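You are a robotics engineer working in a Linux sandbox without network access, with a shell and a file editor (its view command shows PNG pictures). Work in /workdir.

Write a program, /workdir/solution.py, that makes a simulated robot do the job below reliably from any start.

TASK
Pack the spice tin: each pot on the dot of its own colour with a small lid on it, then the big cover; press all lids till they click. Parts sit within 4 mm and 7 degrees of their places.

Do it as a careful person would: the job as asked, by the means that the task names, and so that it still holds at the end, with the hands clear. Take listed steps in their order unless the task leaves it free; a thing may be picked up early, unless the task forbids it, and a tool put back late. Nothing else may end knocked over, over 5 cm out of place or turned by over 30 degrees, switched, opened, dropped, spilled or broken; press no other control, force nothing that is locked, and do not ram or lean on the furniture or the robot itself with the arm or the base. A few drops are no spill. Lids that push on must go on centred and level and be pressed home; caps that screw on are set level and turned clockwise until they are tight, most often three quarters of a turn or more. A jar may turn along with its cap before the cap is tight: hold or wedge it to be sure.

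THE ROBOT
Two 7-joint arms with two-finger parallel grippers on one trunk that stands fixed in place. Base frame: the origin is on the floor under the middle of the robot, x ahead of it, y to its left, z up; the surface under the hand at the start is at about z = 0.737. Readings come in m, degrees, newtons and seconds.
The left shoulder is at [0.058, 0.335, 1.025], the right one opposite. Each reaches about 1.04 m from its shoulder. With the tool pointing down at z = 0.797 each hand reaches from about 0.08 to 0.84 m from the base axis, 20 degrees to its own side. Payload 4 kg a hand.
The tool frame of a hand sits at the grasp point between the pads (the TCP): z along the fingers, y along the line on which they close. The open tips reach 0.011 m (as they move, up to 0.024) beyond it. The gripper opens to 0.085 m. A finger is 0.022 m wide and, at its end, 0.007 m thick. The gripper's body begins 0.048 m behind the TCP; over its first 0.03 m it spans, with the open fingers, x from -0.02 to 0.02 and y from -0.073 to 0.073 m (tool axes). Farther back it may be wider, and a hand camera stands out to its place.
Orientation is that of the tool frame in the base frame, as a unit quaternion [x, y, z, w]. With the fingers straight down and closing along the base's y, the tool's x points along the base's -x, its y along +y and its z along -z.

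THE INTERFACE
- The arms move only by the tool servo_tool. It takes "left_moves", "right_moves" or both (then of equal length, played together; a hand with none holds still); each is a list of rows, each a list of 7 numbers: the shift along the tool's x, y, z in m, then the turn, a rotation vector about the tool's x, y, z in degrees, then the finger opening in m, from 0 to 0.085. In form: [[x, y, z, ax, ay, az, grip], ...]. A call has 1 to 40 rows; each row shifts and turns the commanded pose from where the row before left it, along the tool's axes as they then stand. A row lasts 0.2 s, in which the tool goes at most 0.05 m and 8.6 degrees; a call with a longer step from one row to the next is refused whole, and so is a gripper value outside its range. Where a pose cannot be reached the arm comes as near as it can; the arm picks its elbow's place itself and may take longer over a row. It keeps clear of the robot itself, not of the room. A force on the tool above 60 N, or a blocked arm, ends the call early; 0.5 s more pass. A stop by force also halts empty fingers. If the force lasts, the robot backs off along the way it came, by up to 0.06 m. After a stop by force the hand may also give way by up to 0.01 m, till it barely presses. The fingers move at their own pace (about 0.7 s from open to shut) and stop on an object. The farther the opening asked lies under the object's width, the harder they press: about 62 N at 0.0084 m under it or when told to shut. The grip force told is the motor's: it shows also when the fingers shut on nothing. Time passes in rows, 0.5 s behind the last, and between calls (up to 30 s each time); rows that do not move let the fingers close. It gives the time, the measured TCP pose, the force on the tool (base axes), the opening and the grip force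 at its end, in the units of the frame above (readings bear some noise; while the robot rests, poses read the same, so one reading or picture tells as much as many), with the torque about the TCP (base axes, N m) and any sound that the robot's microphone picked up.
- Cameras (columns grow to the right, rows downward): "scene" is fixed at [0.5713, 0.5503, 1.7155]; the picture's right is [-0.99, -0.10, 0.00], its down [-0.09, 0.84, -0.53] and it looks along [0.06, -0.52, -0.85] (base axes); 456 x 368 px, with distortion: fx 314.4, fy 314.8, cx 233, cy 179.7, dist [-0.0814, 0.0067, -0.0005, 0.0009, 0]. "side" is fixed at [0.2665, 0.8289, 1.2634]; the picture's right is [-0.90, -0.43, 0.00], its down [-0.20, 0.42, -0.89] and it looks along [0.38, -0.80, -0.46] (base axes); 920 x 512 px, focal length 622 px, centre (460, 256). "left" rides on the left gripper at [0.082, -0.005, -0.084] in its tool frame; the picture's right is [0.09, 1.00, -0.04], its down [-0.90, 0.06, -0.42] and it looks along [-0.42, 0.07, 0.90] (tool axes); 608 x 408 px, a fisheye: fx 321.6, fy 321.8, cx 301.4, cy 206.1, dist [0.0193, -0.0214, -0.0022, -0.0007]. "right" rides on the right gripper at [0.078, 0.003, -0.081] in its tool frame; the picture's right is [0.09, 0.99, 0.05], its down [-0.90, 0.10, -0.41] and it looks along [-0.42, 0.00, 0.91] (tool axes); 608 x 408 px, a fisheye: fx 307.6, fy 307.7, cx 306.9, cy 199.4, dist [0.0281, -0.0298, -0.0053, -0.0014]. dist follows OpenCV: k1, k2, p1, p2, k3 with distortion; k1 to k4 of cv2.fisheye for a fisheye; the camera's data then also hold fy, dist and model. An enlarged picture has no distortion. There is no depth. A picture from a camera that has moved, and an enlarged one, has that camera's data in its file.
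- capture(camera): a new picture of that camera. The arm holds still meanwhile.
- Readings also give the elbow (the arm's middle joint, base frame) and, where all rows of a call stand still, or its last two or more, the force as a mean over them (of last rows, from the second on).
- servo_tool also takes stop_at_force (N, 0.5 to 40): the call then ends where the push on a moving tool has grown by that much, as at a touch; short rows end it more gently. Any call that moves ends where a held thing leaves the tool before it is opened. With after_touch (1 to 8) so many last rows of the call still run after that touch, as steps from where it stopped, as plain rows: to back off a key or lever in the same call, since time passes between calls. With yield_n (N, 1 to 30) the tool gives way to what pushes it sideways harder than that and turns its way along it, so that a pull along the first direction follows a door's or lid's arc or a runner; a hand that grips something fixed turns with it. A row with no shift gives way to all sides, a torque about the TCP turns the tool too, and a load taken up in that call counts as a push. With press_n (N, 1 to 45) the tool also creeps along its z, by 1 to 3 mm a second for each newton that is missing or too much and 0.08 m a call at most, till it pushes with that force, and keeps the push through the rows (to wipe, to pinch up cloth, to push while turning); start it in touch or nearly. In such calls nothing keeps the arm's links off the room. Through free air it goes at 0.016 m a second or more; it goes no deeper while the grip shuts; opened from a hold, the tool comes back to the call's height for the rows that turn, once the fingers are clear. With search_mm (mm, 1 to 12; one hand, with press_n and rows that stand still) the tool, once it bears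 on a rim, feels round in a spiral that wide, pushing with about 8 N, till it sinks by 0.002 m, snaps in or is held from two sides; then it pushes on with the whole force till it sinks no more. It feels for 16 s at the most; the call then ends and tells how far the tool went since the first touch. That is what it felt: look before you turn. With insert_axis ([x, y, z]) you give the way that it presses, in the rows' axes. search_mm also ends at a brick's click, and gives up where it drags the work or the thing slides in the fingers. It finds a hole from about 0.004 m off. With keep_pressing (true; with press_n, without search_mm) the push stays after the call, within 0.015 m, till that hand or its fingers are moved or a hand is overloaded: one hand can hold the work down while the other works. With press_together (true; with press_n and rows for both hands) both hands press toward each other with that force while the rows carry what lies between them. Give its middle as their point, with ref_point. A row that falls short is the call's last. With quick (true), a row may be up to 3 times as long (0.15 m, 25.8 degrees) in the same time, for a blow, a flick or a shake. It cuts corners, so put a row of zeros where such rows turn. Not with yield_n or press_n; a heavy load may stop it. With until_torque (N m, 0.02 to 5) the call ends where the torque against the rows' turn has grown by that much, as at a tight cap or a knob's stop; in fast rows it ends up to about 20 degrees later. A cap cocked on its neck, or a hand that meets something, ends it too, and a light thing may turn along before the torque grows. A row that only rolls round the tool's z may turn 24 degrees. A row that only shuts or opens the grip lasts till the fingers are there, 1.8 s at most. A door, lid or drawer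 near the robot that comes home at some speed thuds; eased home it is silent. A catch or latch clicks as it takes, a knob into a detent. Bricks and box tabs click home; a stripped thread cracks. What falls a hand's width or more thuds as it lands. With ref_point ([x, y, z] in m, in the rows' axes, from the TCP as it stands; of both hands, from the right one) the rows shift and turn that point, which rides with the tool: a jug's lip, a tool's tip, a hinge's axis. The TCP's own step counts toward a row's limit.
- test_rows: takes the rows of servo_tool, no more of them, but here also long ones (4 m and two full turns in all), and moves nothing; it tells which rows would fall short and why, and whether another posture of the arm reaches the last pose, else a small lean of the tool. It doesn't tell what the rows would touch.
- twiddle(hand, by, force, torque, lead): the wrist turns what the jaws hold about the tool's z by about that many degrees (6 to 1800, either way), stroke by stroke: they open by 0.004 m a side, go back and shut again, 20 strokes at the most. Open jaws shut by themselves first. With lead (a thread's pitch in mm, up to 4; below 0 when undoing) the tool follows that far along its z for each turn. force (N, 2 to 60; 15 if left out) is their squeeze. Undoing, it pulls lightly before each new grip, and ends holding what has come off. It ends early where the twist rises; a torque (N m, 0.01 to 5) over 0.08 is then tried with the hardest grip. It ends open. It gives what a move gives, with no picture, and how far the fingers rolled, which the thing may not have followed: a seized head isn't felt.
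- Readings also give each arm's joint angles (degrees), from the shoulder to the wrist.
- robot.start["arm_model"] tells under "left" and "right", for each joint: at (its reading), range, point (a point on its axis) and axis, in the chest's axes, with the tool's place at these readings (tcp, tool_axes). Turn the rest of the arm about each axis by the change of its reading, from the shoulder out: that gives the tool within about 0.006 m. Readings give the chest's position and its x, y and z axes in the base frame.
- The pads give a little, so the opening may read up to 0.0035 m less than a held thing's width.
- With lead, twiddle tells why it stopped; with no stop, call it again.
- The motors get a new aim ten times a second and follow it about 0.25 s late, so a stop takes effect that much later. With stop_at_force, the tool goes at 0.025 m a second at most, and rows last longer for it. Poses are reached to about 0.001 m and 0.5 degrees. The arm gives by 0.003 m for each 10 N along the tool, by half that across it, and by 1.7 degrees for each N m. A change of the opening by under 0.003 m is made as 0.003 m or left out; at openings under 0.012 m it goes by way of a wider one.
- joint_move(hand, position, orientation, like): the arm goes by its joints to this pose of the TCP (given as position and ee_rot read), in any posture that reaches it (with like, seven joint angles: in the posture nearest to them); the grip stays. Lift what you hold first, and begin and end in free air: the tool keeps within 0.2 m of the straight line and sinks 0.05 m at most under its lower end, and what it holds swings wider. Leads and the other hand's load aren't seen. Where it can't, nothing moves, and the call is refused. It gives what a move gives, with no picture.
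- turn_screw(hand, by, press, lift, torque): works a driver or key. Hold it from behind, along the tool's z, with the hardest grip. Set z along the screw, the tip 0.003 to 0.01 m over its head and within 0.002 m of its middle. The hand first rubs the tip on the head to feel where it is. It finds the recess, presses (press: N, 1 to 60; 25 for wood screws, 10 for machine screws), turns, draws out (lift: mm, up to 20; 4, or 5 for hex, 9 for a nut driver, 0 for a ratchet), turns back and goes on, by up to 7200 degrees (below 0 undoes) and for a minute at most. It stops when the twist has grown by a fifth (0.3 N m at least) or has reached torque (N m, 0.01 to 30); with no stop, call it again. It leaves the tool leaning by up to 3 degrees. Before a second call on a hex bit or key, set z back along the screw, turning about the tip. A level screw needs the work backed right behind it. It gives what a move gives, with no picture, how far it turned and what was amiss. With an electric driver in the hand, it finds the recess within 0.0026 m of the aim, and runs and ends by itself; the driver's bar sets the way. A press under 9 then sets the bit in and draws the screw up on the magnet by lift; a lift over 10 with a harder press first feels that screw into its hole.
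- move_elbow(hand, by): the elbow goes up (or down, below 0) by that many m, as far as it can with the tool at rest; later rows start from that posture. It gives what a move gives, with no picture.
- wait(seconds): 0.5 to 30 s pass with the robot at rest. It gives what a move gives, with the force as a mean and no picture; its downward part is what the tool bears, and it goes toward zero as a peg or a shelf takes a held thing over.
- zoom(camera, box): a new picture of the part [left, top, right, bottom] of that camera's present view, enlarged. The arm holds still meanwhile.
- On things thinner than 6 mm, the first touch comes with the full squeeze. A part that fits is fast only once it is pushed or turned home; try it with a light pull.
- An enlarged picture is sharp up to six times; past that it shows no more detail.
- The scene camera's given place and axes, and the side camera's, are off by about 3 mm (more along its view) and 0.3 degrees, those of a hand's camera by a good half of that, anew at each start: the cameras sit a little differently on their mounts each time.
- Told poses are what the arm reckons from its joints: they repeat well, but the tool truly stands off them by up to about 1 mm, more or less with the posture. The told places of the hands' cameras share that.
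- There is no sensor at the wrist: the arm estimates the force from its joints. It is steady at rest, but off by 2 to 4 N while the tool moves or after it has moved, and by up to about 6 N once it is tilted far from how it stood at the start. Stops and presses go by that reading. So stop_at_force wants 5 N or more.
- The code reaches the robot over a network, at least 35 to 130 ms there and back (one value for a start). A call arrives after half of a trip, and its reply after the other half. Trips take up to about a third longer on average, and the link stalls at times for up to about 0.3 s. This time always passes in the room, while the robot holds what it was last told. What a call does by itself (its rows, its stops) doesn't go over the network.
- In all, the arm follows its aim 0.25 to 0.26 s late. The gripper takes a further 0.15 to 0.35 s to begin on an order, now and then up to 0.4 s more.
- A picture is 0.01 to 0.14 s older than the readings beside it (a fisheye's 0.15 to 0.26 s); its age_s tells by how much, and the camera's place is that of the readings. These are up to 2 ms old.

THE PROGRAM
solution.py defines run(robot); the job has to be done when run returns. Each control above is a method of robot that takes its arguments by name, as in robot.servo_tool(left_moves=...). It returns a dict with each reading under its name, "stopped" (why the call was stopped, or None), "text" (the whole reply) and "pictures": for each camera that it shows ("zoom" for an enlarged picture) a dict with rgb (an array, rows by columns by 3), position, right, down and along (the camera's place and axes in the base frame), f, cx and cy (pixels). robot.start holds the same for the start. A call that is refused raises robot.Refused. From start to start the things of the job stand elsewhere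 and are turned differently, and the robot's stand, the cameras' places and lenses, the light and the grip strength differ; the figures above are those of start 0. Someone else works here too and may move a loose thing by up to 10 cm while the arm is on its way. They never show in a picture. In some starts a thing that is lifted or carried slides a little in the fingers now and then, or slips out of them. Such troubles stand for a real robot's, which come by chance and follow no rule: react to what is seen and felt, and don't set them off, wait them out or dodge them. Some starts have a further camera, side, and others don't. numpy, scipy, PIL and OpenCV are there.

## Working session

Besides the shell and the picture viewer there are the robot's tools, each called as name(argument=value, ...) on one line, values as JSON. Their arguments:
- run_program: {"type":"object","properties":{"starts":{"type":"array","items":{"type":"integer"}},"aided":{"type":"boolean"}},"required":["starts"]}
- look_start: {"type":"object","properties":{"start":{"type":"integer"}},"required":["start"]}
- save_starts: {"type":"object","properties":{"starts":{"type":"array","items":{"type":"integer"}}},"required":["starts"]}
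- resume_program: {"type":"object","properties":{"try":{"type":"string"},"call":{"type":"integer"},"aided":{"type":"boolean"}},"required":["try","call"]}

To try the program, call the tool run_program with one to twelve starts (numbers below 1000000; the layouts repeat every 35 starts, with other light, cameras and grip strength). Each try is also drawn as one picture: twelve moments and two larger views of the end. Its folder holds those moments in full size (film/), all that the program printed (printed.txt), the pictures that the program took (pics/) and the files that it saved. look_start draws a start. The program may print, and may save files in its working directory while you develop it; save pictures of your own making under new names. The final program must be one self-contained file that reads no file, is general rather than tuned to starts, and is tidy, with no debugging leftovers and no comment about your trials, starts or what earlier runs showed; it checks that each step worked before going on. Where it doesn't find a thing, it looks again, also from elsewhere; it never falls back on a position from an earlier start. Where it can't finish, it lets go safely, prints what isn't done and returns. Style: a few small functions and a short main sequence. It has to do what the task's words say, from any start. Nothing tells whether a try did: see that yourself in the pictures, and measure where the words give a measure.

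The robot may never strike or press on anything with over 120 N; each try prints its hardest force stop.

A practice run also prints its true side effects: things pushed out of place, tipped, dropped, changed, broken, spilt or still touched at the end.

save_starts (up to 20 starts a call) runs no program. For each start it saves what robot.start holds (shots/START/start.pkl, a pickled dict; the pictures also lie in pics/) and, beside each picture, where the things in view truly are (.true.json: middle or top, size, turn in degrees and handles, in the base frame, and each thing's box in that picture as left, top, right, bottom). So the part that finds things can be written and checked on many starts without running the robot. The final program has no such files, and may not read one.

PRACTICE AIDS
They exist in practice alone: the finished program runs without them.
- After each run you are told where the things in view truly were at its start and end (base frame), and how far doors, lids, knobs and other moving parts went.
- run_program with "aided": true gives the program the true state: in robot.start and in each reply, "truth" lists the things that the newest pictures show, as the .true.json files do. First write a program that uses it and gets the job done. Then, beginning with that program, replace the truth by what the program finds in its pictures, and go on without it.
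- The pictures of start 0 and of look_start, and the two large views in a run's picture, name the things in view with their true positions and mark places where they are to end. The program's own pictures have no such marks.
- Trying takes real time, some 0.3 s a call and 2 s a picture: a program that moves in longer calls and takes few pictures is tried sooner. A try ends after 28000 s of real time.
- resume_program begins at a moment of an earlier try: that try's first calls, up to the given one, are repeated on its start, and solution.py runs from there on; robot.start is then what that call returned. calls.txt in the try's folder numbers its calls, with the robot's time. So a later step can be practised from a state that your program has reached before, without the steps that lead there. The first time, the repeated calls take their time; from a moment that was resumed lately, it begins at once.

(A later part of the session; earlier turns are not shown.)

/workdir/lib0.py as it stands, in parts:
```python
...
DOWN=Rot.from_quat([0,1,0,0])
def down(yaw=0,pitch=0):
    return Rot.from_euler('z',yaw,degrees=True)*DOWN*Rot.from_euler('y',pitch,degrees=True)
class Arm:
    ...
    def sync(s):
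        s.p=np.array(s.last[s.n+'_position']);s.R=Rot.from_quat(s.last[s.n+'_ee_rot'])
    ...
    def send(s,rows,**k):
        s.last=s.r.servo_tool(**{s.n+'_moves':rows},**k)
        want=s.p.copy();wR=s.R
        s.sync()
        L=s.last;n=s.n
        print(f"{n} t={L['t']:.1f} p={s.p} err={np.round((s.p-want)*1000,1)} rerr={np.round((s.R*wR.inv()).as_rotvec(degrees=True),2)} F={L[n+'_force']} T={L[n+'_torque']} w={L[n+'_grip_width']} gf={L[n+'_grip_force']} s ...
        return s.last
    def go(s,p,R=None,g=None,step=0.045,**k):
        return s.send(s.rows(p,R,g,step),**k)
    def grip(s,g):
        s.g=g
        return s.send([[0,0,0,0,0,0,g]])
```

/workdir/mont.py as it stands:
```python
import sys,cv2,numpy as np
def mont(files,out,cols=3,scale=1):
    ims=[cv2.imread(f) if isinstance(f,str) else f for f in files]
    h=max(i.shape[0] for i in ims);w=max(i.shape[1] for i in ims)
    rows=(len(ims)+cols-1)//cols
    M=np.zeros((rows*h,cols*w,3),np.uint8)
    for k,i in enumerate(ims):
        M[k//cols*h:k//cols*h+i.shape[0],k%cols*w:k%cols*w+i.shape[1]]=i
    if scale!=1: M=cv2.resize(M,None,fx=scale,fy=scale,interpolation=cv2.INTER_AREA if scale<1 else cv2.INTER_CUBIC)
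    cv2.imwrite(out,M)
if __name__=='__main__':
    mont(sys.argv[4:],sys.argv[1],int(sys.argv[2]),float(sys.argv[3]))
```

View /workdir/v/a.png

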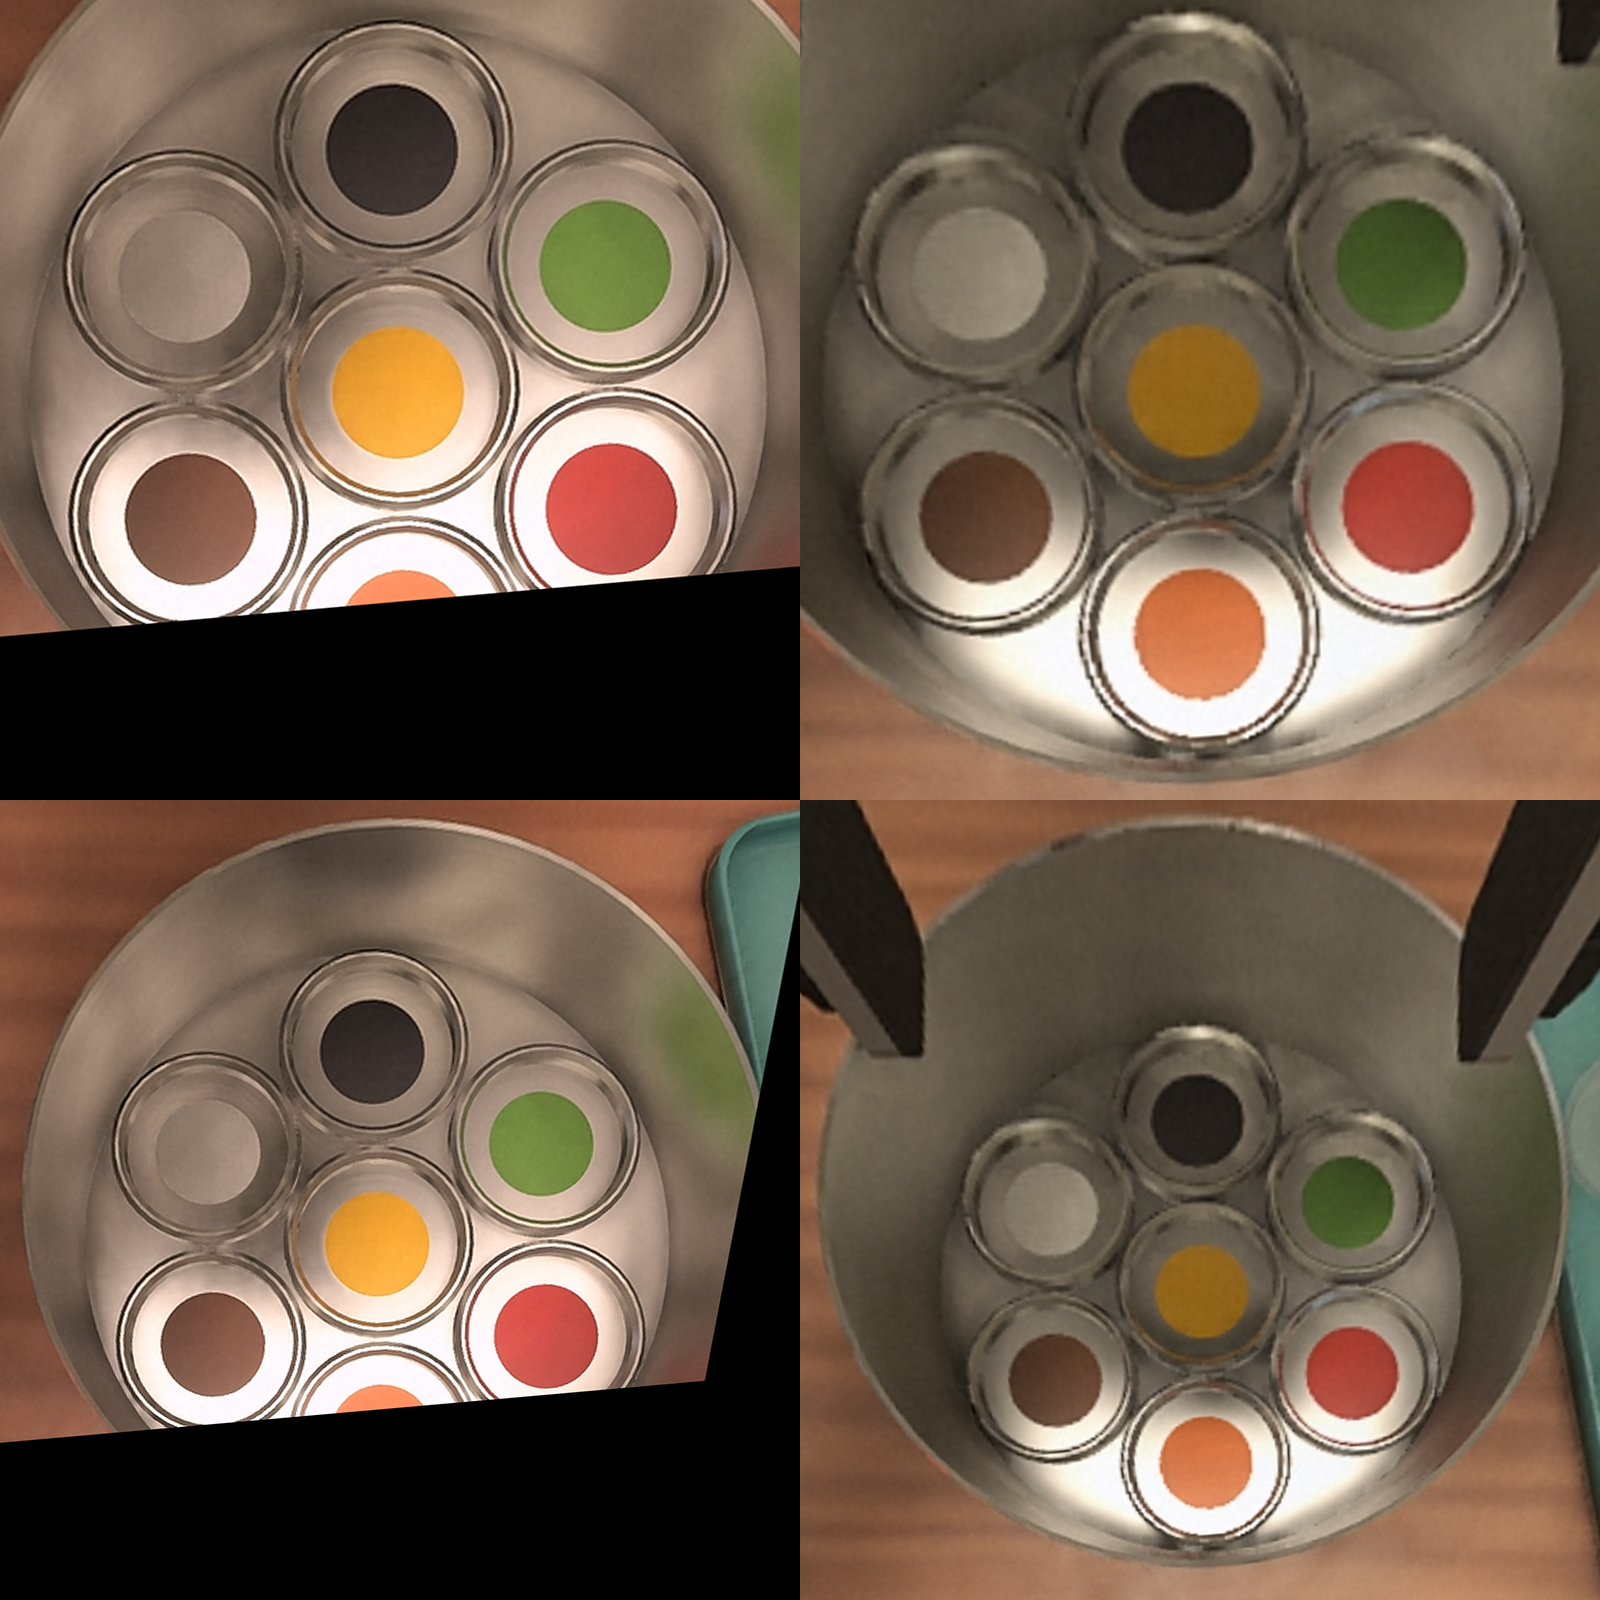

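```bash
cd /workdir; cat >> lib0.py <<'E'
def truth(robot,name,near=None,cam='side'):
    T=[t for t in robot.capture(camera=cam)['truth'] if name in t['name']]
    if near is not None: T.sort(key=lambda t:np.linalg.norm(np.array(t['centre'][:2])-near[:2]))
    if T: print('   TRUE',T[0])
    return T[0] if T else None
def zoom_at(robot,cam,P,half):
    pic=robot.start['pictures'][cam]
    q=(np.array(P)-pic['position'])@np.array([pic['right'],pic['down'],pic['along']]).T
    u=pic['cx']+pic['f']*q[0]/q[2];v=pic['cy']+pic['f']*q[1]/q[2];h=half*pic['f']/q[2]
    return robot.zoom(camera=cam,box=[int(u-h),int(v-h),int(u+h),int(v+h)])
def see(robot,name,P,half=0.06):
    T=[t for t in zoom_at(robot,'side',P,half)['truth'] if name in t['name']]
    T.sort(key=lambda t:np.linalg.norm(np.array(t['centre'][:2])-P[:2]))
    if T: print('   TRUE',T[0])
    return T[0] if T else None
E
cat lib0.py > solution.py; cat >> solution.py <<'E'
def run(robot):
    L=Arm(robot,'left');R=Arm(robot,'right')
    R.go([0.45,-0.4,1.0])
    L.go([0.45,0.25,0.78],down(),0.0)
    L.go([0.45,0.25,0.74],down(),stop_at_force=6)
    see(robot,'x',L.p+[0,0,.03],0.09)
    L.go([0.45,0.25,0.83],down())
    c=np.array(truth(robot,'turmeric')['centre'])
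    L.go([c[0],c[1],0.81],down())
    L.go([c[0],c[1],0.765],down(),stop_at_force=6)
    see(robot,'turmeric',L.p)
    L.go(L.p+[0,0,0.003],down())
    for g in (0.025,0.03,0.034,0.038,0.042):
        L.grip(g)
    see(robot,'turmeric',L.p)
    L.go(L.p+[0,0,0.01],down())
    see(robot,'turmeric',L.p)
    robot.capture(camera='left')
    L.go(L.p-[0,0,0.01],down())
    L.grip(0.02)
    L.go(L.p+[0,0,0.03],down())
    c=np.array(see(robot,'turmeric',L.p)['centre'])
    print('wall pinch')
    L.go([c[0],c[1]+0.025,0.81],down(),0.016)
    L.go([c[0],c[1]+0.025,0.765],down(),stop_at_force=6)
    L.go(L.p+[0,0,0.002],down())
    L.grip(0)
    see(robot,'turmeric',L.p)
    L.go(L.p+[0,0,0.02],down())
    see(robot,'turmeric',L.p)
    robot.capture(camera='left')
    print(robot.wait(seconds=2)['left_force'])
    see(robot,'turmeric',L.p)
    L.go(L.p-[0,0,0.025],down(),stop_at_force=6)
    L.grip(0.016)
    L.go(L.p+[0,0,0.04],down())
    c=np.array(see(robot,'turmeric',L.p)['centre'])
    print('lid')
    L.go([0.582,0.383,0.83],down(),0.035)
    d=np.array(truth(robot,'pot lid',L.p)['centre'])
    L.go([d[0],d[1],0.83],down(),0.035)
    L.go([d[0],d[1],0.785],down(),0.035)
    L.go([d[0],d[1],0.76],down(),stop_at_force=6)
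    L.go(L.p+[0,0,0.003],down())
    L.grip(0)
    see(robot,'lid',L.p)
    L.go(L.p+[0,0,0.06],down())
    robot.capture(camera='left')
    e=np.array(see(robot,'lid',L.p)['centre'])-L.p
    L.go([c[0]-e[0],c[1]-e[1],L.p[2]],down())
    L.go([c[0]-e[0],c[1]-e[1],0.79],down(),stop_at_force=5)
    see(robot,'lid',L.p)
    for f in (5,10,15,20,30,40):
        L.send([[0,0,0,0,0,0,0]]*4,press_n=f)
        see(robot,'lid',L.p)
    L.go(L.p+[0,0,0.02],down(),step=0.005)
    see(robot,'lid',L.p);see(robot,'turmeric',L.p)
    robot.capture(camera='left')
E
```

```text
(no output)
```

run_program(starts=[0], aided=true)

```text
start 0: the program ran to its end; ended at 63 s after 67 calls; force stops 0; side effects: spice turmeric lid is still touched; picture: runs/004_start0/film.png
truly, at the start (base frame, m): spice tin middle [0.671, -0.038, 0.768], turned -118.0 degrees; turmeric pot middle [0.569, 0.298, 0.76], turned -92.0 degrees; chilli pot middle [0.748, 0.269, 0.76], turned 177.0 degrees; coriander pot middle [0.76, 0.16, 0.76], turned 92.0 degrees; mustard pot middle [0.65, 0.295, 0.76], turned -56.0 degrees; salt pot middle [0.69, 0.163, 0.76], turned 132.0 degrees; cumin pot middle [0.684, 0.383, 0.76], turned 179.0 degrees; lentil pot middle [0.561, 0.166, 0.76], turned -84.0 degrees; pot lid middle [0.582, 0.383, 0.751], turned -134.0 degrees; pot lid middle [0.793, 0.356, 0.751], turned 142.0 degrees; pot lid middle [0.564, -0.245, 0.751], turned -166.0 degrees; pot lid middle [0.569, -0.322, 0.751], turned -132.0 degrees; pot lid middle [0.597, -0.411, 0.751], turned 66.0 degrees; pot lid middle [0.644, -0.202, 0.751], turned 64.0 degrees; pot lid middle [0.724, -0.187, 0.751], turned 84.0 degrees; tin cover middle [0.714, -0.336, 0.759], turned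 -66.0 degrees
truly, at the end (base frame, m): spice tin middle [0.671, -0.038, 0.768], turned -118.0 degrees; turmeric pot middle [0.57, 0.306, 0.76], turned -92.0 degrees; chilli pot middle [0.748, 0.269, 0.76], turned 177.0 degrees; coriander pot middle [0.76, 0.16, 0.76], turned 92.0 degrees; mustard pot middle [0.65, 0.295, 0.76], turned -56.0 degrees; salt pot middle [0.69, 0.163, 0.76], turned 132.0 degrees; cumin pot middle [0.684, 0.383, 0.76], turned 179.0 degrees; lentil pot middle [0.562, 0.166, 0.76], turned -84.0 degrees; pot lid middle [0.57, 0.306, 0.784], turned -134.0 degrees; pot lid middle [0.793, 0.356, 0.751], turned 142.0 degrees; pot lid middle [0.564, -0.245, 0.751], turned -166.0 degrees; pot lid middle [0.569, -0.322, 0.751], turned -132.0 degrees; pot lid middle [0.597, -0.411, 0.751], turned 66.0 degrees; pot lid middle [0.644, -0.202, 0.751], turned 64.0 degrees; pot lid middle [0.724, -0.187, 0.751], turned 84.0 degrees; tin cover middle [0.714, -0.336, 0.759], turned -66.0 degrees
ntre': [0.569, 0.307, 0.784], 'size': [0.055, 0.055, 0.021], 'yaw': -134.0, 'tilt': 0, 'foot_top_z': [0.773, 0.795]}
left t=54.2 p=[0.5692 0.3066 0.8077] err=[ 0.  -0.1  0. ] rerr=[-0.   -0.11  0.  ] F=[-1.1, 2.5, 11.2] T=[-0.08, 0.27, 0.02] w=0.0133 gf=61.6 stop=None pics=[] ["left joints allow a turn about the tool's z of: [40.0, -360.0]"]
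   TRUE {'name': 'pot lid', 'centre': [0.569, 0.307, 0.784], 'size': [0.055, 0.055, 0.021], 'yaw': -134.0, 'tilt': 0, 'foot_top_z': [0.773, 0.795]}
left t=55.9 p=[0.5693 0.3066 0.8077] err=[0.1 0.  0. ] rerr=[0. 0. 0.] F=[-2.2, 2.6, 14.9] T=[-0.07, 0.31, 0.02] w=0.0133 gf=61.6 stop=None pics=[] ["left joints allow a turn about the tool's z of: [40.0, -360.0]"]
   TRUE {'name': 'pot lid', 'centre': [0.569, 0.307, 0.784], 'size': [0.055, 0.055, 0.021], 'yaw': -134.0, 'tilt': 0, 'foot_top_z': [0.773, 0.795]}
left t=57.5 p=[0.5694 0.3065 0.8076] err=[ 0.1 -0.1 -0.1] rerr=[ 0.11 -0.    0.  ] F=[-4.0, 2.9, 20.5] T=[-0.05, 0.33, 0.02] w=0.0133 gf=61.7 stop=None pics=[] ["left joints allow a turn about the tool's z of: [40.0, -360.0]"]
   TRUE {'name': 'pot lid', 'centre': [0.57, 0.307, 0.784], 'size': [0.055, 0.055, 0.021], 'yaw': -134.0, 'tilt': 0, 'foot_top_z': [0.773, 0.795]}
left t=59.3 p=[0.5695 0.3065 0.8076] err=[0.1 0.  0. ] rerr=[-0.   -0.11 -0.  ] F=[-7.4, 3.7, 31.7] T=[-0.06, 0.43, 0.02] w=0.0133 gf=61.5 stop=None pics=[] ["left joints allow a turn about the tool's z of: [40.0, -360.0]"]
   TRUE {'name': 'pot lid', 'centre': [0.57, 0.307, 0.784], 'size': [0.055, 0.055, 0.021], 'yaw': -134.0, 'tilt': 0, 'foot_top_z': [0.773, 0.795]}
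left t=60.9 p=[0.5697 0.3065 0.8075] err=[ 0.2  0.  -0.1] rerr=[ 0.    0.   -0.11] F=[-10.3, 4.4, 40.8] T=[-0.07, 0.51, 0.0] w=0.0133 gf=61.9 stop=None pics=[] ["left joints allow a turn about the tool's z of: [40.0, -360.0]"]
   TRUE {'name': 'pot lid', 'centre': [0.57, 0.307, 0.784], 'size': [0.055, 0.055, 0.021], 'yaw': -134.0, 'tilt': 0, 'foot_top_z': [0.773, 0.795]}
left t=62.8 p=[0.5699 0.3066 0.8076] err=[  0.2   0.1 -19.9] rerr=[ 0.   -0.34  0.23] F=[2.4, 2.2, 1.8] T=[-0.15, 0.07, -0.02] w=0.0133 gf=61.5 stop=None pics=[] ["left joints allow a turn about the tool's z of: [40.0, -360.0]"]
   TRUE {'name': 'pot lid', 'centre': [0.57, 0.306, 0.784], 'size': [0.055, 0.055, 0.021], 'yaw': -134.0, 'tilt': 0, 'foot_top_z': [0.773, 0.795]}
   TRUE {'name': 'turmeric pot', 'centre': [0.57, 0.306, 0.76], 'size': [0.054, 0.054, 0.038], 'yaw': -92.0, 'tilt': 0, 'foot_top_z': [0.741, 0.779]}
```

```bash
cd /workdir; sed -i 's/if not l.startswith((.left_.,.right_.,.chest.,.t:.))/if not l.startswith(("left_","right_","chest","t:","left joints allow","right joints allow"))/' lib0.py; sed -E 's/"(left|right) joints allow[^"]*"//; s/pics=\[\]//' runs/004_start0/printed.txt; ls runs/004_start0/pics/*zoom.png; python3 mont.py v/a.png 4 0.9 $(ls runs/004_start0/pics/*zoom.png | head -12)
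```

```text
right t=1.6 p=[ 0.4491 -0.3999  0.9999] err=[-0.9  0.1 -0.1] rerr=[ 0.23 -0.11  0.11] F=[-1.2, 0.5, 0.8] T=[-0.17, -0.19, 0.05] w=0.0851 gf=0.1 stop=None  []
left t=4.2 p=[0.4506 0.2501 0.7797] err=[ 0.6  0.1 -0.3] rerr=[-0.11  0.11  0.11] F=[2.0, 1.4, -1.4] T=[-0.21, 0.35, -0.04] w=0.0 gf=49.7 stop=None  []
left t=6.0 p=[0.4506 0.2496 0.7606] err=[ 0.6 -0.4 20.6] rerr=[-0.11  0.11  0.11] F=[2.2, 2.0, 0.0] T=[-0.12, 0.35, 0.11] w=0.0 gf=49.6 stop=stopped in row 1 (left hand): the force on the tool changed by as much as was asked; the commanded pose now lies on the row's line, as far along as the tool got  [, "stopped in row 1 (left hand): the force on the tool changed by as much as was asked; the commanded pose now lies on the row's line, as far along as the tool got"]
left t=7.2 p=[0.4502 0.2507 0.8306] err=[0.2 0.7 0.6] rerr=[ 0.   -0.11 -0.23] F=[0.0, 1.5, -4.7] T=[-0.11, -0.04, -0.07] w=0.0 gf=49.3 stop=None  []
   TRUE {'name': 'turmeric pot', 'centre': [0.569, 0.298, 0.76], 'size': [0.054, 0.054, 0.038], 'yaw': -92.0, 'tilt': 0, 'foot_top_z': [0.741, 0.779]}
left t=8.8 p=[0.5688 0.2986 0.8093] err=[-0.2  0.6 -0.7] rerr=[ 0.34 -0.11  0.11] F=[0.3, 2.2, -2.4] T=[-0.52, 0.04, 0.1] w=0.0 gf=49.0 stop=None  []
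left t=10.6 p=[0.5684 0.2971 0.7924] err=[-0.6 -0.9 27.4] rerr=[0.23 0.11 0.11] F=[1.6, 1.0, -0.8] T=[0.1, 0.31, 0.15] w=0.0 gf=49.0 stop=stopped in row 1 (left hand): the force on the tool changed by as much as was asked; the commanded pose now lies on the row's line, as far along as the tool got  [, "stopped in row 1 (left hand): the force on the tool changed by as much as was asked; the commanded pose now lies on the row's line, as far along as the tool got"]
   TRUE {'name': 'turmeric pot', 'centre': [0.569, 0.298, 0.76], 'size': [0.054, 0.054, 0.038], 'yaw': -92.0, 'tilt': 0, 'foot_top_z': [0.741, 0.779]}
left t=12.4 p=[0.5677 0.2975 0.7954] err=[-0.7  0.4  0. ] rerr=[-0.23  0.    0.11] F=[1.5, 0.9, -4.2] T=[0.03, 0.19, -0.04] w=0.0 gf=49.1 stop=None  []
left t=13.8 p=[0.5681 0.2978 0.7963] err=[0.4 0.3 0.9] rerr=[ 0.   -0.11  0.  ] F=[1.1, 1.1, -1.4] T=[-0.05, 0.04, -0.02] w=0.0248 gf=0.1 stop=None  []
left t=15.1 p=[0.5681 0.2977 0.7966] err=[ 0.  -0.1  0.3] rerr=[0. 0. 0.] F=[0.4, 0.5, -0.3] T=[0.04, -0.04, -0.03] w=0.029 gf=0.2 stop=None  []
left t=16.4 p=[0.5681 0.2978 0.7963] err=[ 0.   0.1 -0.3] rerr=[ 0.11  0.11 -0.  ] F=[0.1, 1.2, -1.3] T=[0.07, -0.05, 0.09] w=0.0343 gf=0.1 stop=None  []
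left t=17.7 p=[0.5683 0.2976 0.7958] err=[ 0.2 -0.2 -0.5] rerr=[ 0.11  0.   -0.  ] F=[-0.8, 2.0, -2.4] T=[-0.12, -0.18, 0.09] w=0.0392 gf=0.0 stop=None  []
left t=19.3 p=[0.5679 0.2977 0.7956] err=[-0.4  0.1 -0.2] rerr=[0.11 0.   0.  ] F=[-0.6, 2.9, -2.2] T=[-0.39, -0.02, -0.08] w=0.0403 gf=0.0 stop=None  []
   TRUE {'name': 'turmeric pot', 'centre': [0.568, 0.298, 0.76], 'size': [0.054, 0.054, 0.038], 'yaw': -91.0, 'tilt': 0, 'foot_top_z': [0.741, 0.779]}
left t=21.1 p=[0.5671 0.2974 0.8053] err=[-0.8 -0.3 -0.3] rerr=[-0.46  0.   -0.34] F=[1.7, 1.6, -4.3] T=[-0.02, 0.32, 0.09] w=0.0416 gf=0.0 stop=None  []
   TRUE {'name': 'turmeric pot', 'centre': [0.568, 0.299, 0.76], 'size': [0.054, 0.054, 0.038], 'yaw': -91.0, 'tilt': 0, 'foot_top_z': [0.741, 0.779]}
left t=22.4 p=[0.5678 0.2975 0.8009] err=[0.7 0.1 5.6] rerr=[ 0.11 -0.11  0.23] F=[-0.4, 4.8, 9.1] T=[-0.51, 0.27, 0.11] w=0.042 gf=1.3 stop=None  []
left t=24.0 p=[0.5696 0.2942 0.8027] err=[ 1.8 -3.3  1.8] rerr=[-0.69 -0.23 -0.23] F=[0.2, -2.5, 9.4] T=[-0.36, 0.18, 0.08] w=0.0206 gf=2.5 stop=None  []
left t=24.9 p=[0.5676 0.2973 0.8249] err=[-2.   3.1 -7.8] rerr=[0.8  0.34 0.  ] F=[2.2, 1.1, -2.1] T=[0.1, 0.43, 0.0] w=0.0203 gf=0.0 stop=None  []
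   TRUE {'name': 'turmeric pot', 'centre': [0.568, 0.307, 0.76], 'size': [0.054, 0.054, 0.038], 'yaw': -92.0, 'tilt': 0, 'foot_top_z': [0.741, 0.779]}
wall pinch
left t=26.4 p=[0.5681 0.3321 0.8105] err=[0.1 0.1 0.5] rerr=[0.   0.11 0.34] F=[2.7, 0.0, -3.2] T=[0.2, 0.41, 0.16] w=0.0164 gf=0.1 stop=None  []
left t=28.2 p=[0.5677 0.3317 0.7925] err=[-0.3 -0.3 27.5] rerr=[ 0.   -0.11  0.  ] F=[2.1, 1.5, -1.9] T=[-0.14, 0.36, 0.0] w=0.0164 gf=0.1 stop=stopped in row 2 (left hand): the force on the tool changed by as much as was asked; the commanded pose now lies on the row's line, as far along as the tool got  [, "stopped in row 2 (left hand): the force on the tool changed by as much as was asked; the commanded pose now lies on the row's line, as far along as the tool got"]
left t=29.0 p=[0.5679 0.3317 0.7947] err=[0.2 0.  0.2] rerr=[ 0.   -0.11  0.  ] F=[1.2, 2.1, -2.8] T=[-0.26, 0.06, 0.01] w=0.0164 gf=0.1 stop=None  []
left t=30.5 p=[0.5679 0.3317 0.7947] err=[0. 0. 0.] rerr=[0. 0. 0.] F=[1.6, 2.4, -3.0] T=[-0.28, 0.08, 0.02] w=0.0053 gf=59.1 stop=None  []
   TRUE {'name': 'turmeric pot', 'centre': [0.568, 0.307, 0.76], 'size': [0.054, 0.054, 0.038], 'yaw': -92.0, 'tilt': 0, 'foot_top_z': [0.741, 0.779]}
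left t=31.5 p=[0.5683 0.3319 0.8149] err=[0.4 0.2 0.2] rerr=[0. 0. 0.] F=[3.4, 1.6, -4.3] T=[-0.16, 0.55, -0.03] w=0.0053 gf=59.0 stop=None  []
   TRUE {'name': 'turmeric pot', 'centre': [0.568, 0.307, 0.78], 'size': [0.054, 0.054, 0.038], 'yaw': -92.0, 'tilt': 0, 'foot_top_z': [0.76, 0.799]}
[3.3, 1.7, -4.4]
   TRUE {'name': 'turmeric pot', 'centre': [0.568, 0.307, 0.779], 'size': [0.054, 0.054, 0.038], 'yaw': -92.0, 'tilt': 0, 'foot_top_z': [0.76, 0.799]}
left t=36.5 p=[0.5681 0.3319 0.7948] err=[-0.2  0.   4.9] rerr=[0.11 0.   0.  ] F=[0.5, 0.3, -1.7] T=[-0.1, 0.15, 0.08] w=0.0053 gf=59.4 stop=stopped in row 1 (left hand): the force on the tool changed by as much as was asked; the commanded pose now lies on the row's line, as far along as the tool got  [, "stopped in row 1 (left hand): the force on the tool changed by as much as was asked; the commanded pose now lies on the row's line, as far along as the tool got"]
left t=37.8 p=[0.5681 0.3319 0.7948] err=[0. 0. 0.] rerr=[-0.11  0.    0.  ] F=[1.0, 0.2, -1.9] T=[-0.1, 0.15, 0.08] w=0.0161 gf=0.0 stop=None  []
left t=38.6 p=[0.568  0.3329 0.835 ] err=[-0.1  1.   0.2] rerr=[0.11 0.   0.  ] F=[3.3, 3.2, -3.3] T=[-0.34, 0.45, -0.03] w=0.0161 gf=0.1 stop=None  []
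   TRUE {'name': 'turmeric pot', 'centre': [0.568, 0.307, 0.76], 'size': [0.054, 0.054, 0.038], 'yaw': -92.0, 'tilt': 0, 'foot_top_z': [0.741, 0.779]}
lid
left t=39.8 p=[0.5818 0.3816 0.8293] err=[-0.2 -1.4 -0.7] rerr=[-0.11  0.11 -0.11] F=[2.1, -0.9, -2.7] T=[0.26, 0.28, 0.16] w=0.0347 gf=0.0 stop=None  []
   TRUE {'name': 'pot lid', 'centre': [0.582, 0.383, 0.751], 'size': [0.055, 0.055, 0.021], 'yaw': -134.0, 'tilt': 0, 'foot_top_z': [0.741, 0.762]}
left t=40.9 p=[0.5822 0.3831 0.8296] err=[ 0.2  0.1 -0.4] rerr=[0. 0. 0.] F=[1.6, 1.7, -2.4] T=[-0.07, 0.18, -0.02] w=0.0347 gf=0.1 stop=None  []
left t=41.8 p=[0.5821 0.3827 0.7862] err=[ 0.1 -0.3  1.2] rerr=[ 0.    0.11 -0.11] F=[1.9, 0.7, -1.0] T=[-0.15, 0.28, 0.0] w=0.0347 gf=0.1 stop=None  []
left t=43.4 p=[0.5821 0.3837 0.7723] err=[ 0.1  0.7 12.3] rerr=[ 0.    0.11 -0.11] F=[1.7, 1.7, -0.1] T=[-0.07, 0.29, 0.17] w=0.0347 gf=0.0 stop=stopped in row 1 (left hand): the force on the tool changed by as much as was asked; the commanded pose now lies on the row's line, as far along as the tool got  [, "stopped in row 1 (left hand): the force on the tool changed by as much as was asked; the commanded pose now lies on the row's line, as far along as the tool got"]
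left t=44.3 p=[0.5824 0.384  0.7756] err=[0.3 0.3 0.3] rerr=[0.11 0.   0.  ] F=[1.0, 1.9, -4.1] T=[-0.21, 0.08, -0.09] w=0.0347 gf=0.0 stop=None  []
left t=45.7 p=[0.5824 0.3831 0.7753] err=[ 0.  -0.9 -0.3] rerr=[-0.11 -0.    0.46] F=[1.1, 1.4, -2.3] T=[-0.07, 0.26, 0.0] w=0.0133 gf=61.8 stop=None  []
   TRUE {'name': 'pot lid', 'centre': [0.583, 0.383, 0.752], 'size': [0.055, 0.055, 0.021], 'yaw': -134.0, 'tilt': 0, 'foot_top_z': [0.741, 0.762]}
left t=47.0 p=[0.5822 0.3836 0.8354] err=[-0.2  0.5  0.1] rerr=[ 0.11 -0.23 -0.11] F=[1.3, 2.7, -2.8] T=[-0.3, 0.29, 0.07] w=0.0133 gf=61.5 stop=None  []
   TRUE {'name': 'pot lid', 'centre': [0.582, 0.384, 0.812], 'size': [0.055, 0.055, 0.021], 'yaw': -134.0, 'tilt': 0, 'foot_top_z': [0.801, 0.823]}
left t=48.7 p=[0.5675 0.3059 0.8356] err=[-0.7 -0.7  0.2] rerr=[-0.11  0.23 -0.23] F=[1.5, 2.9, -2.2] T=[-0.43, 0.32, 0.02] w=0.0133 gf=62.2 stop=None  []
left t=50.8 p=[0.5684 0.3069 0.8077] err=[ 0.2  0.3 17.7] rerr=[ 0.   -0.11 -0.11] F=[1.9, 1.8, -2.3] T=[-0.11, 0.25, -0.02] w=0.0133 gf=61.6 stop=stopped in row 2 (left hand): the force on the tool changed by as much as was asked; the commanded pose now lies on the row's line, as far along as the tool got  [, 'heard: snap', "stopped in row 2 (left hand): the force on the tool changed by as much as was asked; the commanded pose now lies on the row's line, as far along as the tool got"]
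   TRUE {'name': 'pot lid', 'centre': [0.569, 0.307, 0.784], 'size': [0.055, 0.055, 0.021], 'yaw': -134.0, 'tilt': 0, 'foot_top_z': [0.774, 0.795]}
left t=52.6 p=[0.5692 0.3067 0.8077] err=[ 0.8 -0.2  0. ] rerr=[0. 0. 0.] F=[0.8, 2.0, 5.6] T=[-0.04, 0.26, 0.02] w=0.0133 gf=61.9 stop=None  []
   TRUE {'name': 'pot lid', 'centre': [0.569, 0.307, 0.784], 'size': [0.055, 0.055, 0.021], 'yaw': -134.0, 'tilt': 0, 'foot_top_z': [0.773, 0.795]}
left t=54.2 p=[0.5692 0.3066 0.8077] err=[ 0.  -0.1  0. ] rerr=[-0.   -0.11  0.  ] F=[-1.1, 2.5, 11.2] T=[-0.08, 0.27, 0.02] w=0.0133 gf=61.6 stop=None  []
   TRUE {'name': 'pot lid', 'centre': [0.569, 0.307, 0.784], 'size': [0.055, 0.055, 0.021], 'yaw': -134.0, 'tilt': 0, 'foot_top_z': [0.773, 0.795]}
left t=55.9 p=[0.5693 0.3066 0.8077] err=[0.1 0.  0. ] rerr=[0. 0. 0.] F=[-2.2, 2.6, 14.9] T=[-0.07, 0.31, 0.02] w=0.0133 gf=61.6 stop=None  []
   TRUE {'name': 'pot lid', 'centre': [0.569, 0.307, 0.784], 'size': [0.055, 0.055, 0.021], 'yaw': -134.0, 'tilt': 0, 'foot_top_z': [0.773, 0.795]}
left t=57.5 p=[0.5694 0.3065 0.8076] err=[ 0.1 -0.1 -0.1] rerr=[ 0.11 -0.    0.  ] F=[-4.0, 2.9, 20.5] T=[-0.05, 0.33, 0.02] w=0.0133 gf=61.7 stop=None  []
   TRUE {'name': 'pot lid', 'centre': [0.57, 0.307, 0.784], 'size': [0.055, 0.055, 0.021], 'yaw': -134.0, 'tilt': 0, 'foot_top_z': [0.773, 0.795]}
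left t=59.3 p=[0.5695 0.3065 0.8076] err=[0.1 0.  0. ] rerr=[-0.   -0.11 -0.  ] F=[-7.4, 3.7, 31.7] T=[-0.06, 0.43, 0.02] w=0.0133 gf=61.5 stop=None  []
   TRUE {'name': 'pot lid', 'centre': [0.57, 0.307, 0.784], 'size': [0.055, 0.055, 0.021], 'yaw': -134.0, 'tilt': 0, 'foot_top_z': [0.773, 0.795]}
left t=60.9 p=[0.5697 0.3065 0.8075] err=[ 0.2  0.  -0.1] rerr=[ 0.    0.   -0.11] F=[-10.3, 4.4, 40.8] T=[-0.07, 0.51, 0.0] w=0.0133 gf=61.9 stop=None  []
   TRUE {'name': 'pot lid', 'centre': [0.57, 0.307, 0.784], 'size': [0.055, 0.055, 0.021], 'yaw': -134.0, 'tilt': 0, 'foot_top_z': [0.773, 0.795]}
left t=62.8 p=[0.5699 0.3066 0.8076] err=[  0.2   0.1 -19.9] rerr=[ 0.   -0.34  0.23] F=[2.4, 2.2, 1.8] T=[-0.15, 0.07, -0.02] w=0.0133 gf=61.5 stop=None  []
   TRUE {'name': 'pot lid', 'centre': [0.57, 0.306, 0.784], 'size': [0.055, 0.055, 0.021], 'yaw': -134.0, 'tilt': 0, 'foot_top_z': [0.773, 0.795]}
   TRUE {'name': 'turmeric pot', 'centre': [0.57, 0.306, 0.76], 'size': [0.054, 0.054, 0.038], 'yaw': -92.0, 'tilt': 0, 'foot_top_z': [0.741, 0.779]}
runs/004_start0/pics/005_zoom.png
runs/004_start0/pics/010_zoom.png
runs/004_start0/pics/019_zoom.png
runs/004_start0/pics/021_zoom.png
runs/004_start0/pics/027_zoom.png
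runs/004_start0/pics/033_zoom.png
runs/004_start0/pics/035_zoom.png
runs/004_start0/pics/038_zoom.png
runs/004_start0/pics/043_zoom.png
runs/004_start0/pics/052_zoom.png
runs/004_start0/pics/056_zoom.png
runs/004_start0/pics/059_zoom.png
runs/004_start0/pics/062_zoom.png
runs/004_start0/pics/064_zoom.png
runs/004_start0/pics/066_zoom.png
runs/004_start0/pics/068_zoom.png
runs/004_start0/pics/071_zoom.png
runs/004_start0/pics/073_zoom.png
runs/004_start0/pics/076_zoom.png
runs/004_start0/pics/077_zoom.png
```

View /workdir/v/a.png

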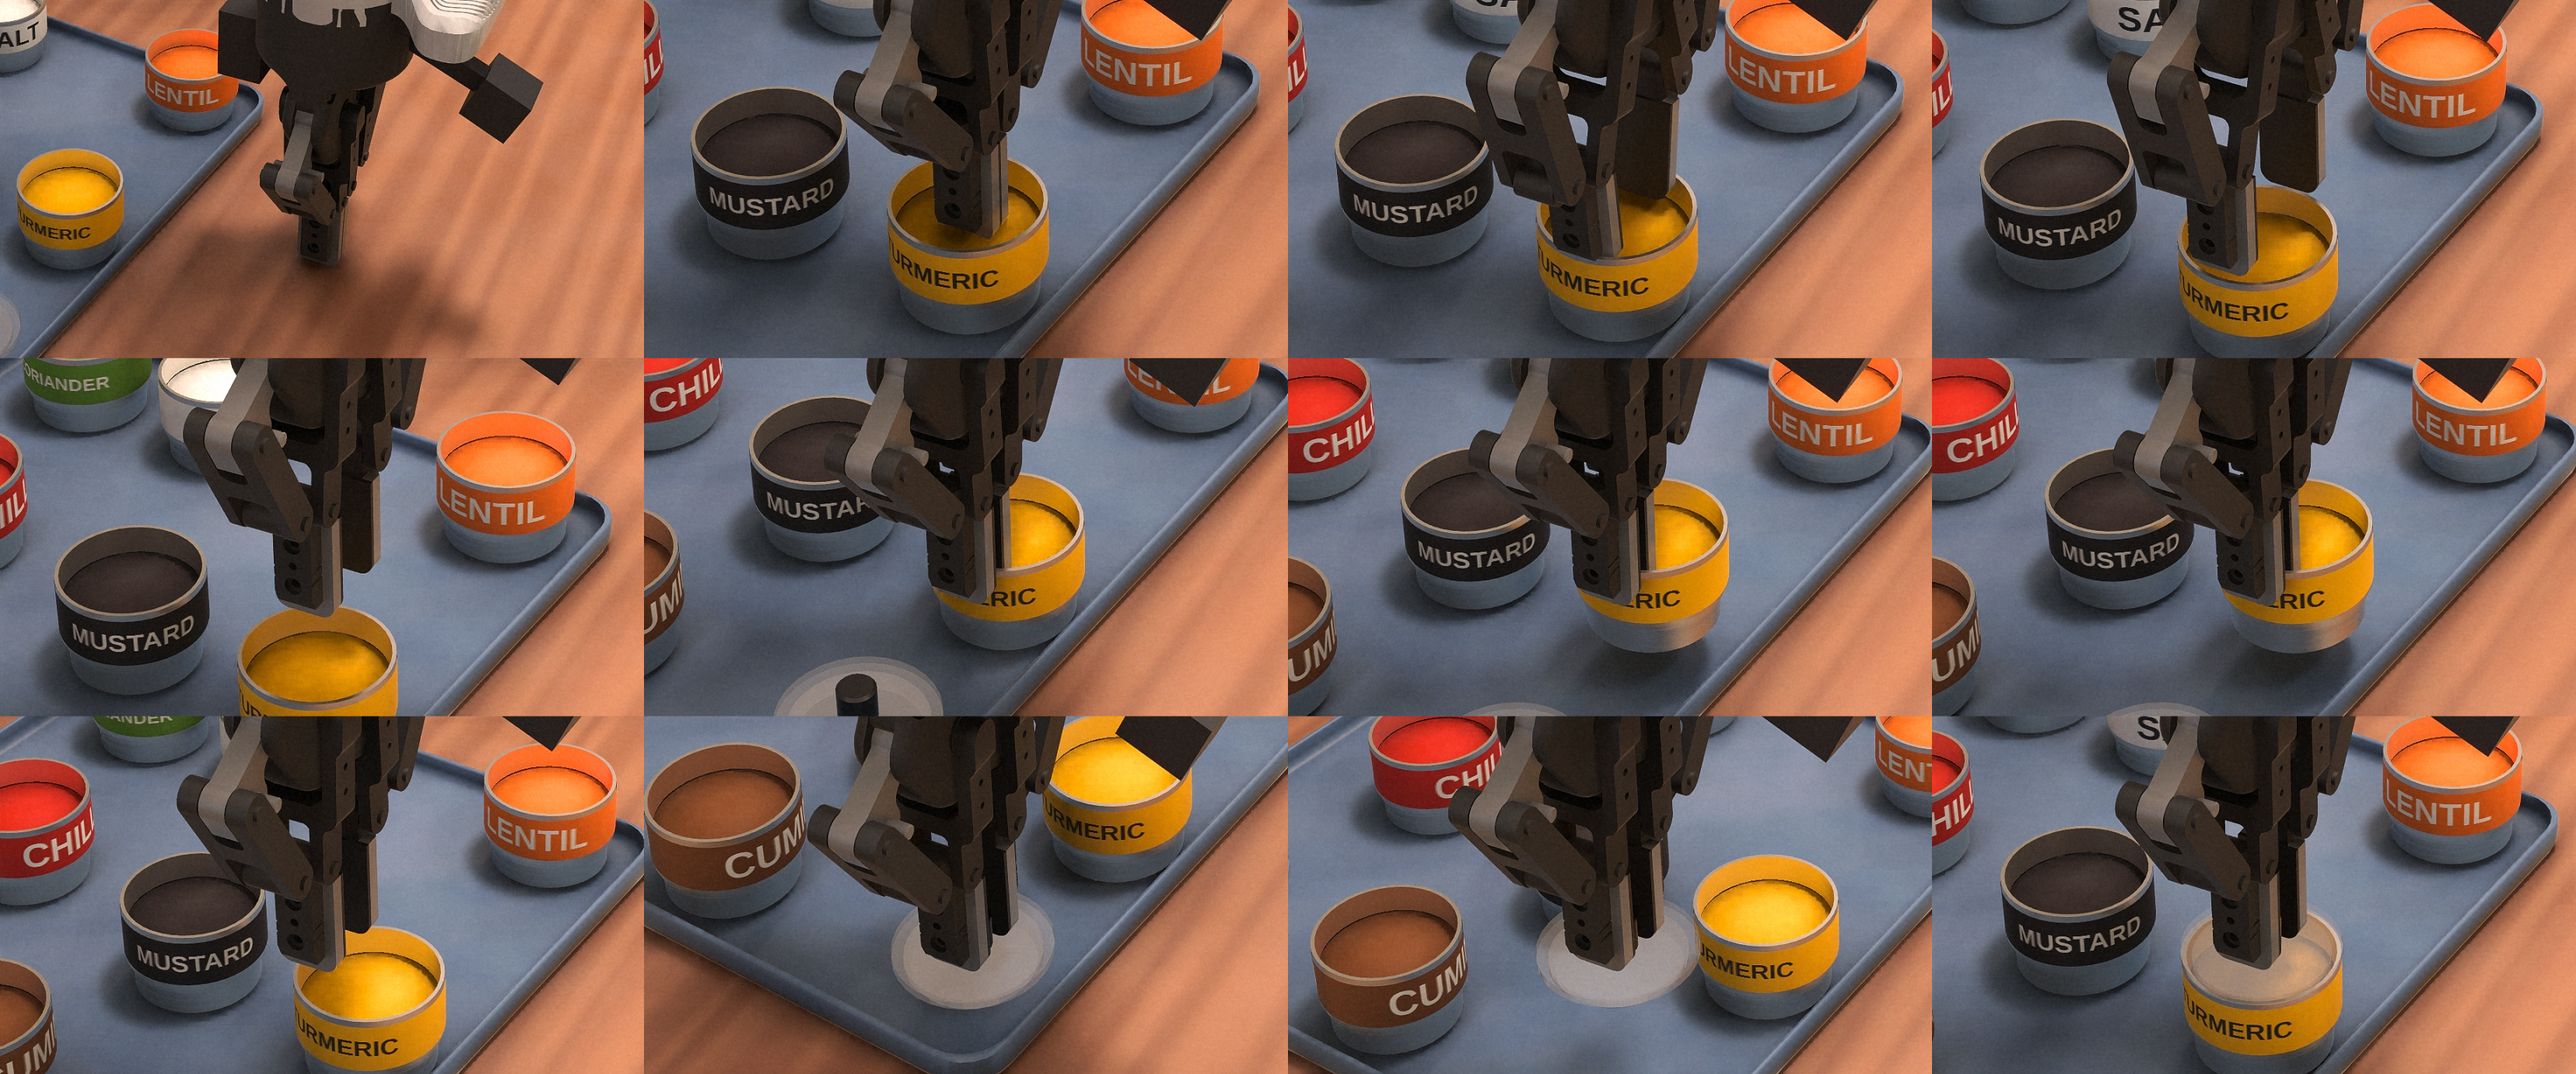

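```bash
cd /workdir; cat >> lib0.py <<'E'
TIP=0.0236
def lean(arm,P,tilt):
    S=np.array([0.06,0.335 if arm.n=='left' else -0.335])
    h=np.degrees(np.arctan2(P[1]-S[1],P[0]-S[0]))
    return Rot.from_euler('ZYX',[h,-tilt,180],degrees=True)
def tcp(R,P,tilt):
    # P: knob axis xy, z = lowest finger corner
    t=np.radians(tilt)
    return np.array(P)+[0,0,0.009*np.sin(t)]-R.apply([0,0,TIP])+R.apply([0.004*np.sin(t)/0.42,0,0])*[1,1,0]
def to(arm,P,tilt,g=None,**k):
    R=lean(arm,P,tilt)
    return arm.go(tcp(R,P,tilt),R,g,**k)
def ready(robot,arm):
    s=1 if arm.n=='left' else -1
    P=[0.5,0.3*s,0.98]
    R=lean(arm,P,20)
    arm.last=robot.joint_move(hand=arm.n,position=P,orientation=list(R.as_quat()),like=[0,30,0,80,0,60,0]);arm.sync()
    print(arm.last['text'])
E
cat lib0.py > solution.py; cat >> solution.py <<'E'
def run(robot):
    L=Arm(robot,'left');R=Arm(robot,'right')
    L.go([0.5,0.25,1.1],down(0,-60));robot.capture(camera='left')
    R.go([0.5,-0.25,1.1],down(0,-60));robot.capture(camera='right')
    ready(robot,L);ready(robot,R)
    robot.capture(camera='left');robot.capture(camera='right')
    tin=np.array([0.671,-0.038])
    for lid,pot,seat,tilt,off in (([0.582,0.383],'mustard',tin+[0.061,0.002],27,[0.003,0]),([0.793,0.356],'turmeric',tin,18,[0,0.004])):
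        to(L,[*lid,0.82],tilt,0.035)
        robot.capture(camera='left')
        d=np.array(truth(robot,'pot lid',np.array(lid))['centre'])
        to(L,[d[0],d[1],0.82],tilt)
        to(L,[d[0],d[1],0.765],tilt)
        to(L,[d[0],d[1],0.74],tilt,stop_at_force=5)
        L.go(L.p+[0,0,0.002])
        L.grip(0)
        see(robot,'lid',L.p)
        to(L,[d[0],d[1],0.82],tilt)
        robot.capture(camera='left')
        see(robot,'lid',L.p)
        c=np.array(truth(robot,pot)['centre'])
        to(L,[c[0]-0.06,c[1],0.82],tilt)
        robot.capture(camera='left')
        c[:2]+=off
        to(L,[c[0],c[1],0.82],tilt)
        robot.capture(camera='left')
        to(L,[c[0],c[1],0.795],tilt)
        see(robot,'lid',L.p)
        to(L,[c[0],c[1],0.77],tilt,stop_at_force=15)
        see(robot,'lid',L.p);see(robot,pot,L.p)
        to(L,[c[0],c[1],0.80],tilt)
        see(robot,'lid',L.p);see(robot,pot,L.p)
        to(L,[c[0],c[1],0.86],tilt)
        robot.capture(camera='left')
        to(L,[seat[0]-0.07,seat[1],0.86],tilt)
        robot.capture(camera='left')
        seat=seat+off
        to(L,[*seat,0.86],tilt)
        see(robot,'lid',L.p);see(robot,pot,L.p)
        to(L,[*seat,0.80],tilt)
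        to(L,[*seat,0.77],tilt,stop_at_force=10)
        see(robot,pot,L.p)
        L.grip(0.03)
        to(L,[*seat,0.86],tilt)
        see(robot,'lid',L.p);see(robot,pot,L.p);see(robot,'spice tin',L.p)
        robot.capture(camera='left')
    to(L,[0.5,0.3,0.95],20)
    tilt=15
    d=np.array(truth(robot,'cover')['centre'])
    to(R,[d[0],d[1],0.85],tilt,0.045)
    robot.capture(camera='right')
    d=np.array(truth(robot,'cover')['centre'])
    to(R,[d[0],d[1],0.78],tilt)
    to(R,[d[0],d[1],0.74],tilt,stop_at_force=5)
    R.go(R.p+[0,0,0.002])
    R.grip(0)
    to(R,[d[0],d[1],0.84],tilt)
    robot.capture(camera='right')
    see(robot,'cover',R.p,0.12)
    to(R,[*tin,0.90],tilt)
    L.go([0.55,0.15,0.82],Rot.from_euler('ZYX',[-60,-75,0],degrees=True)*DOWN)
    robot.capture(camera='left')
    robot.zoom(camera='left',box=[150,50,450,350])
    to(L,[0.5,0.3,0.95],20)
    to(R,[*tin,0.84],tilt)
    robot.capture(camera='right')
    see(robot,'cover',R.p,0.12)
    to(R,[tin[0]+0.002,tin[1],0.79],tilt,stop_at_force=8)
    see(robot,'cover',R.p,0.12)
    to(R,[tin[0]+0.002,tin[1],0.78],tilt,stop_at_force=30)
    see(robot,'cover',R.p,0.12)
    R.grip(0.045)
    to(R,[*tin,0.90],tilt)
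    robot.capture(camera='right')
    see(robot,'cover',R.p-[0,0,.1],0.12)
E
sed -i 's/stop={L\[.stopped.\]} pics={list(L.get(.pictures.,{}))}//' lib0.py solution.py
```

```text
(no output)
```

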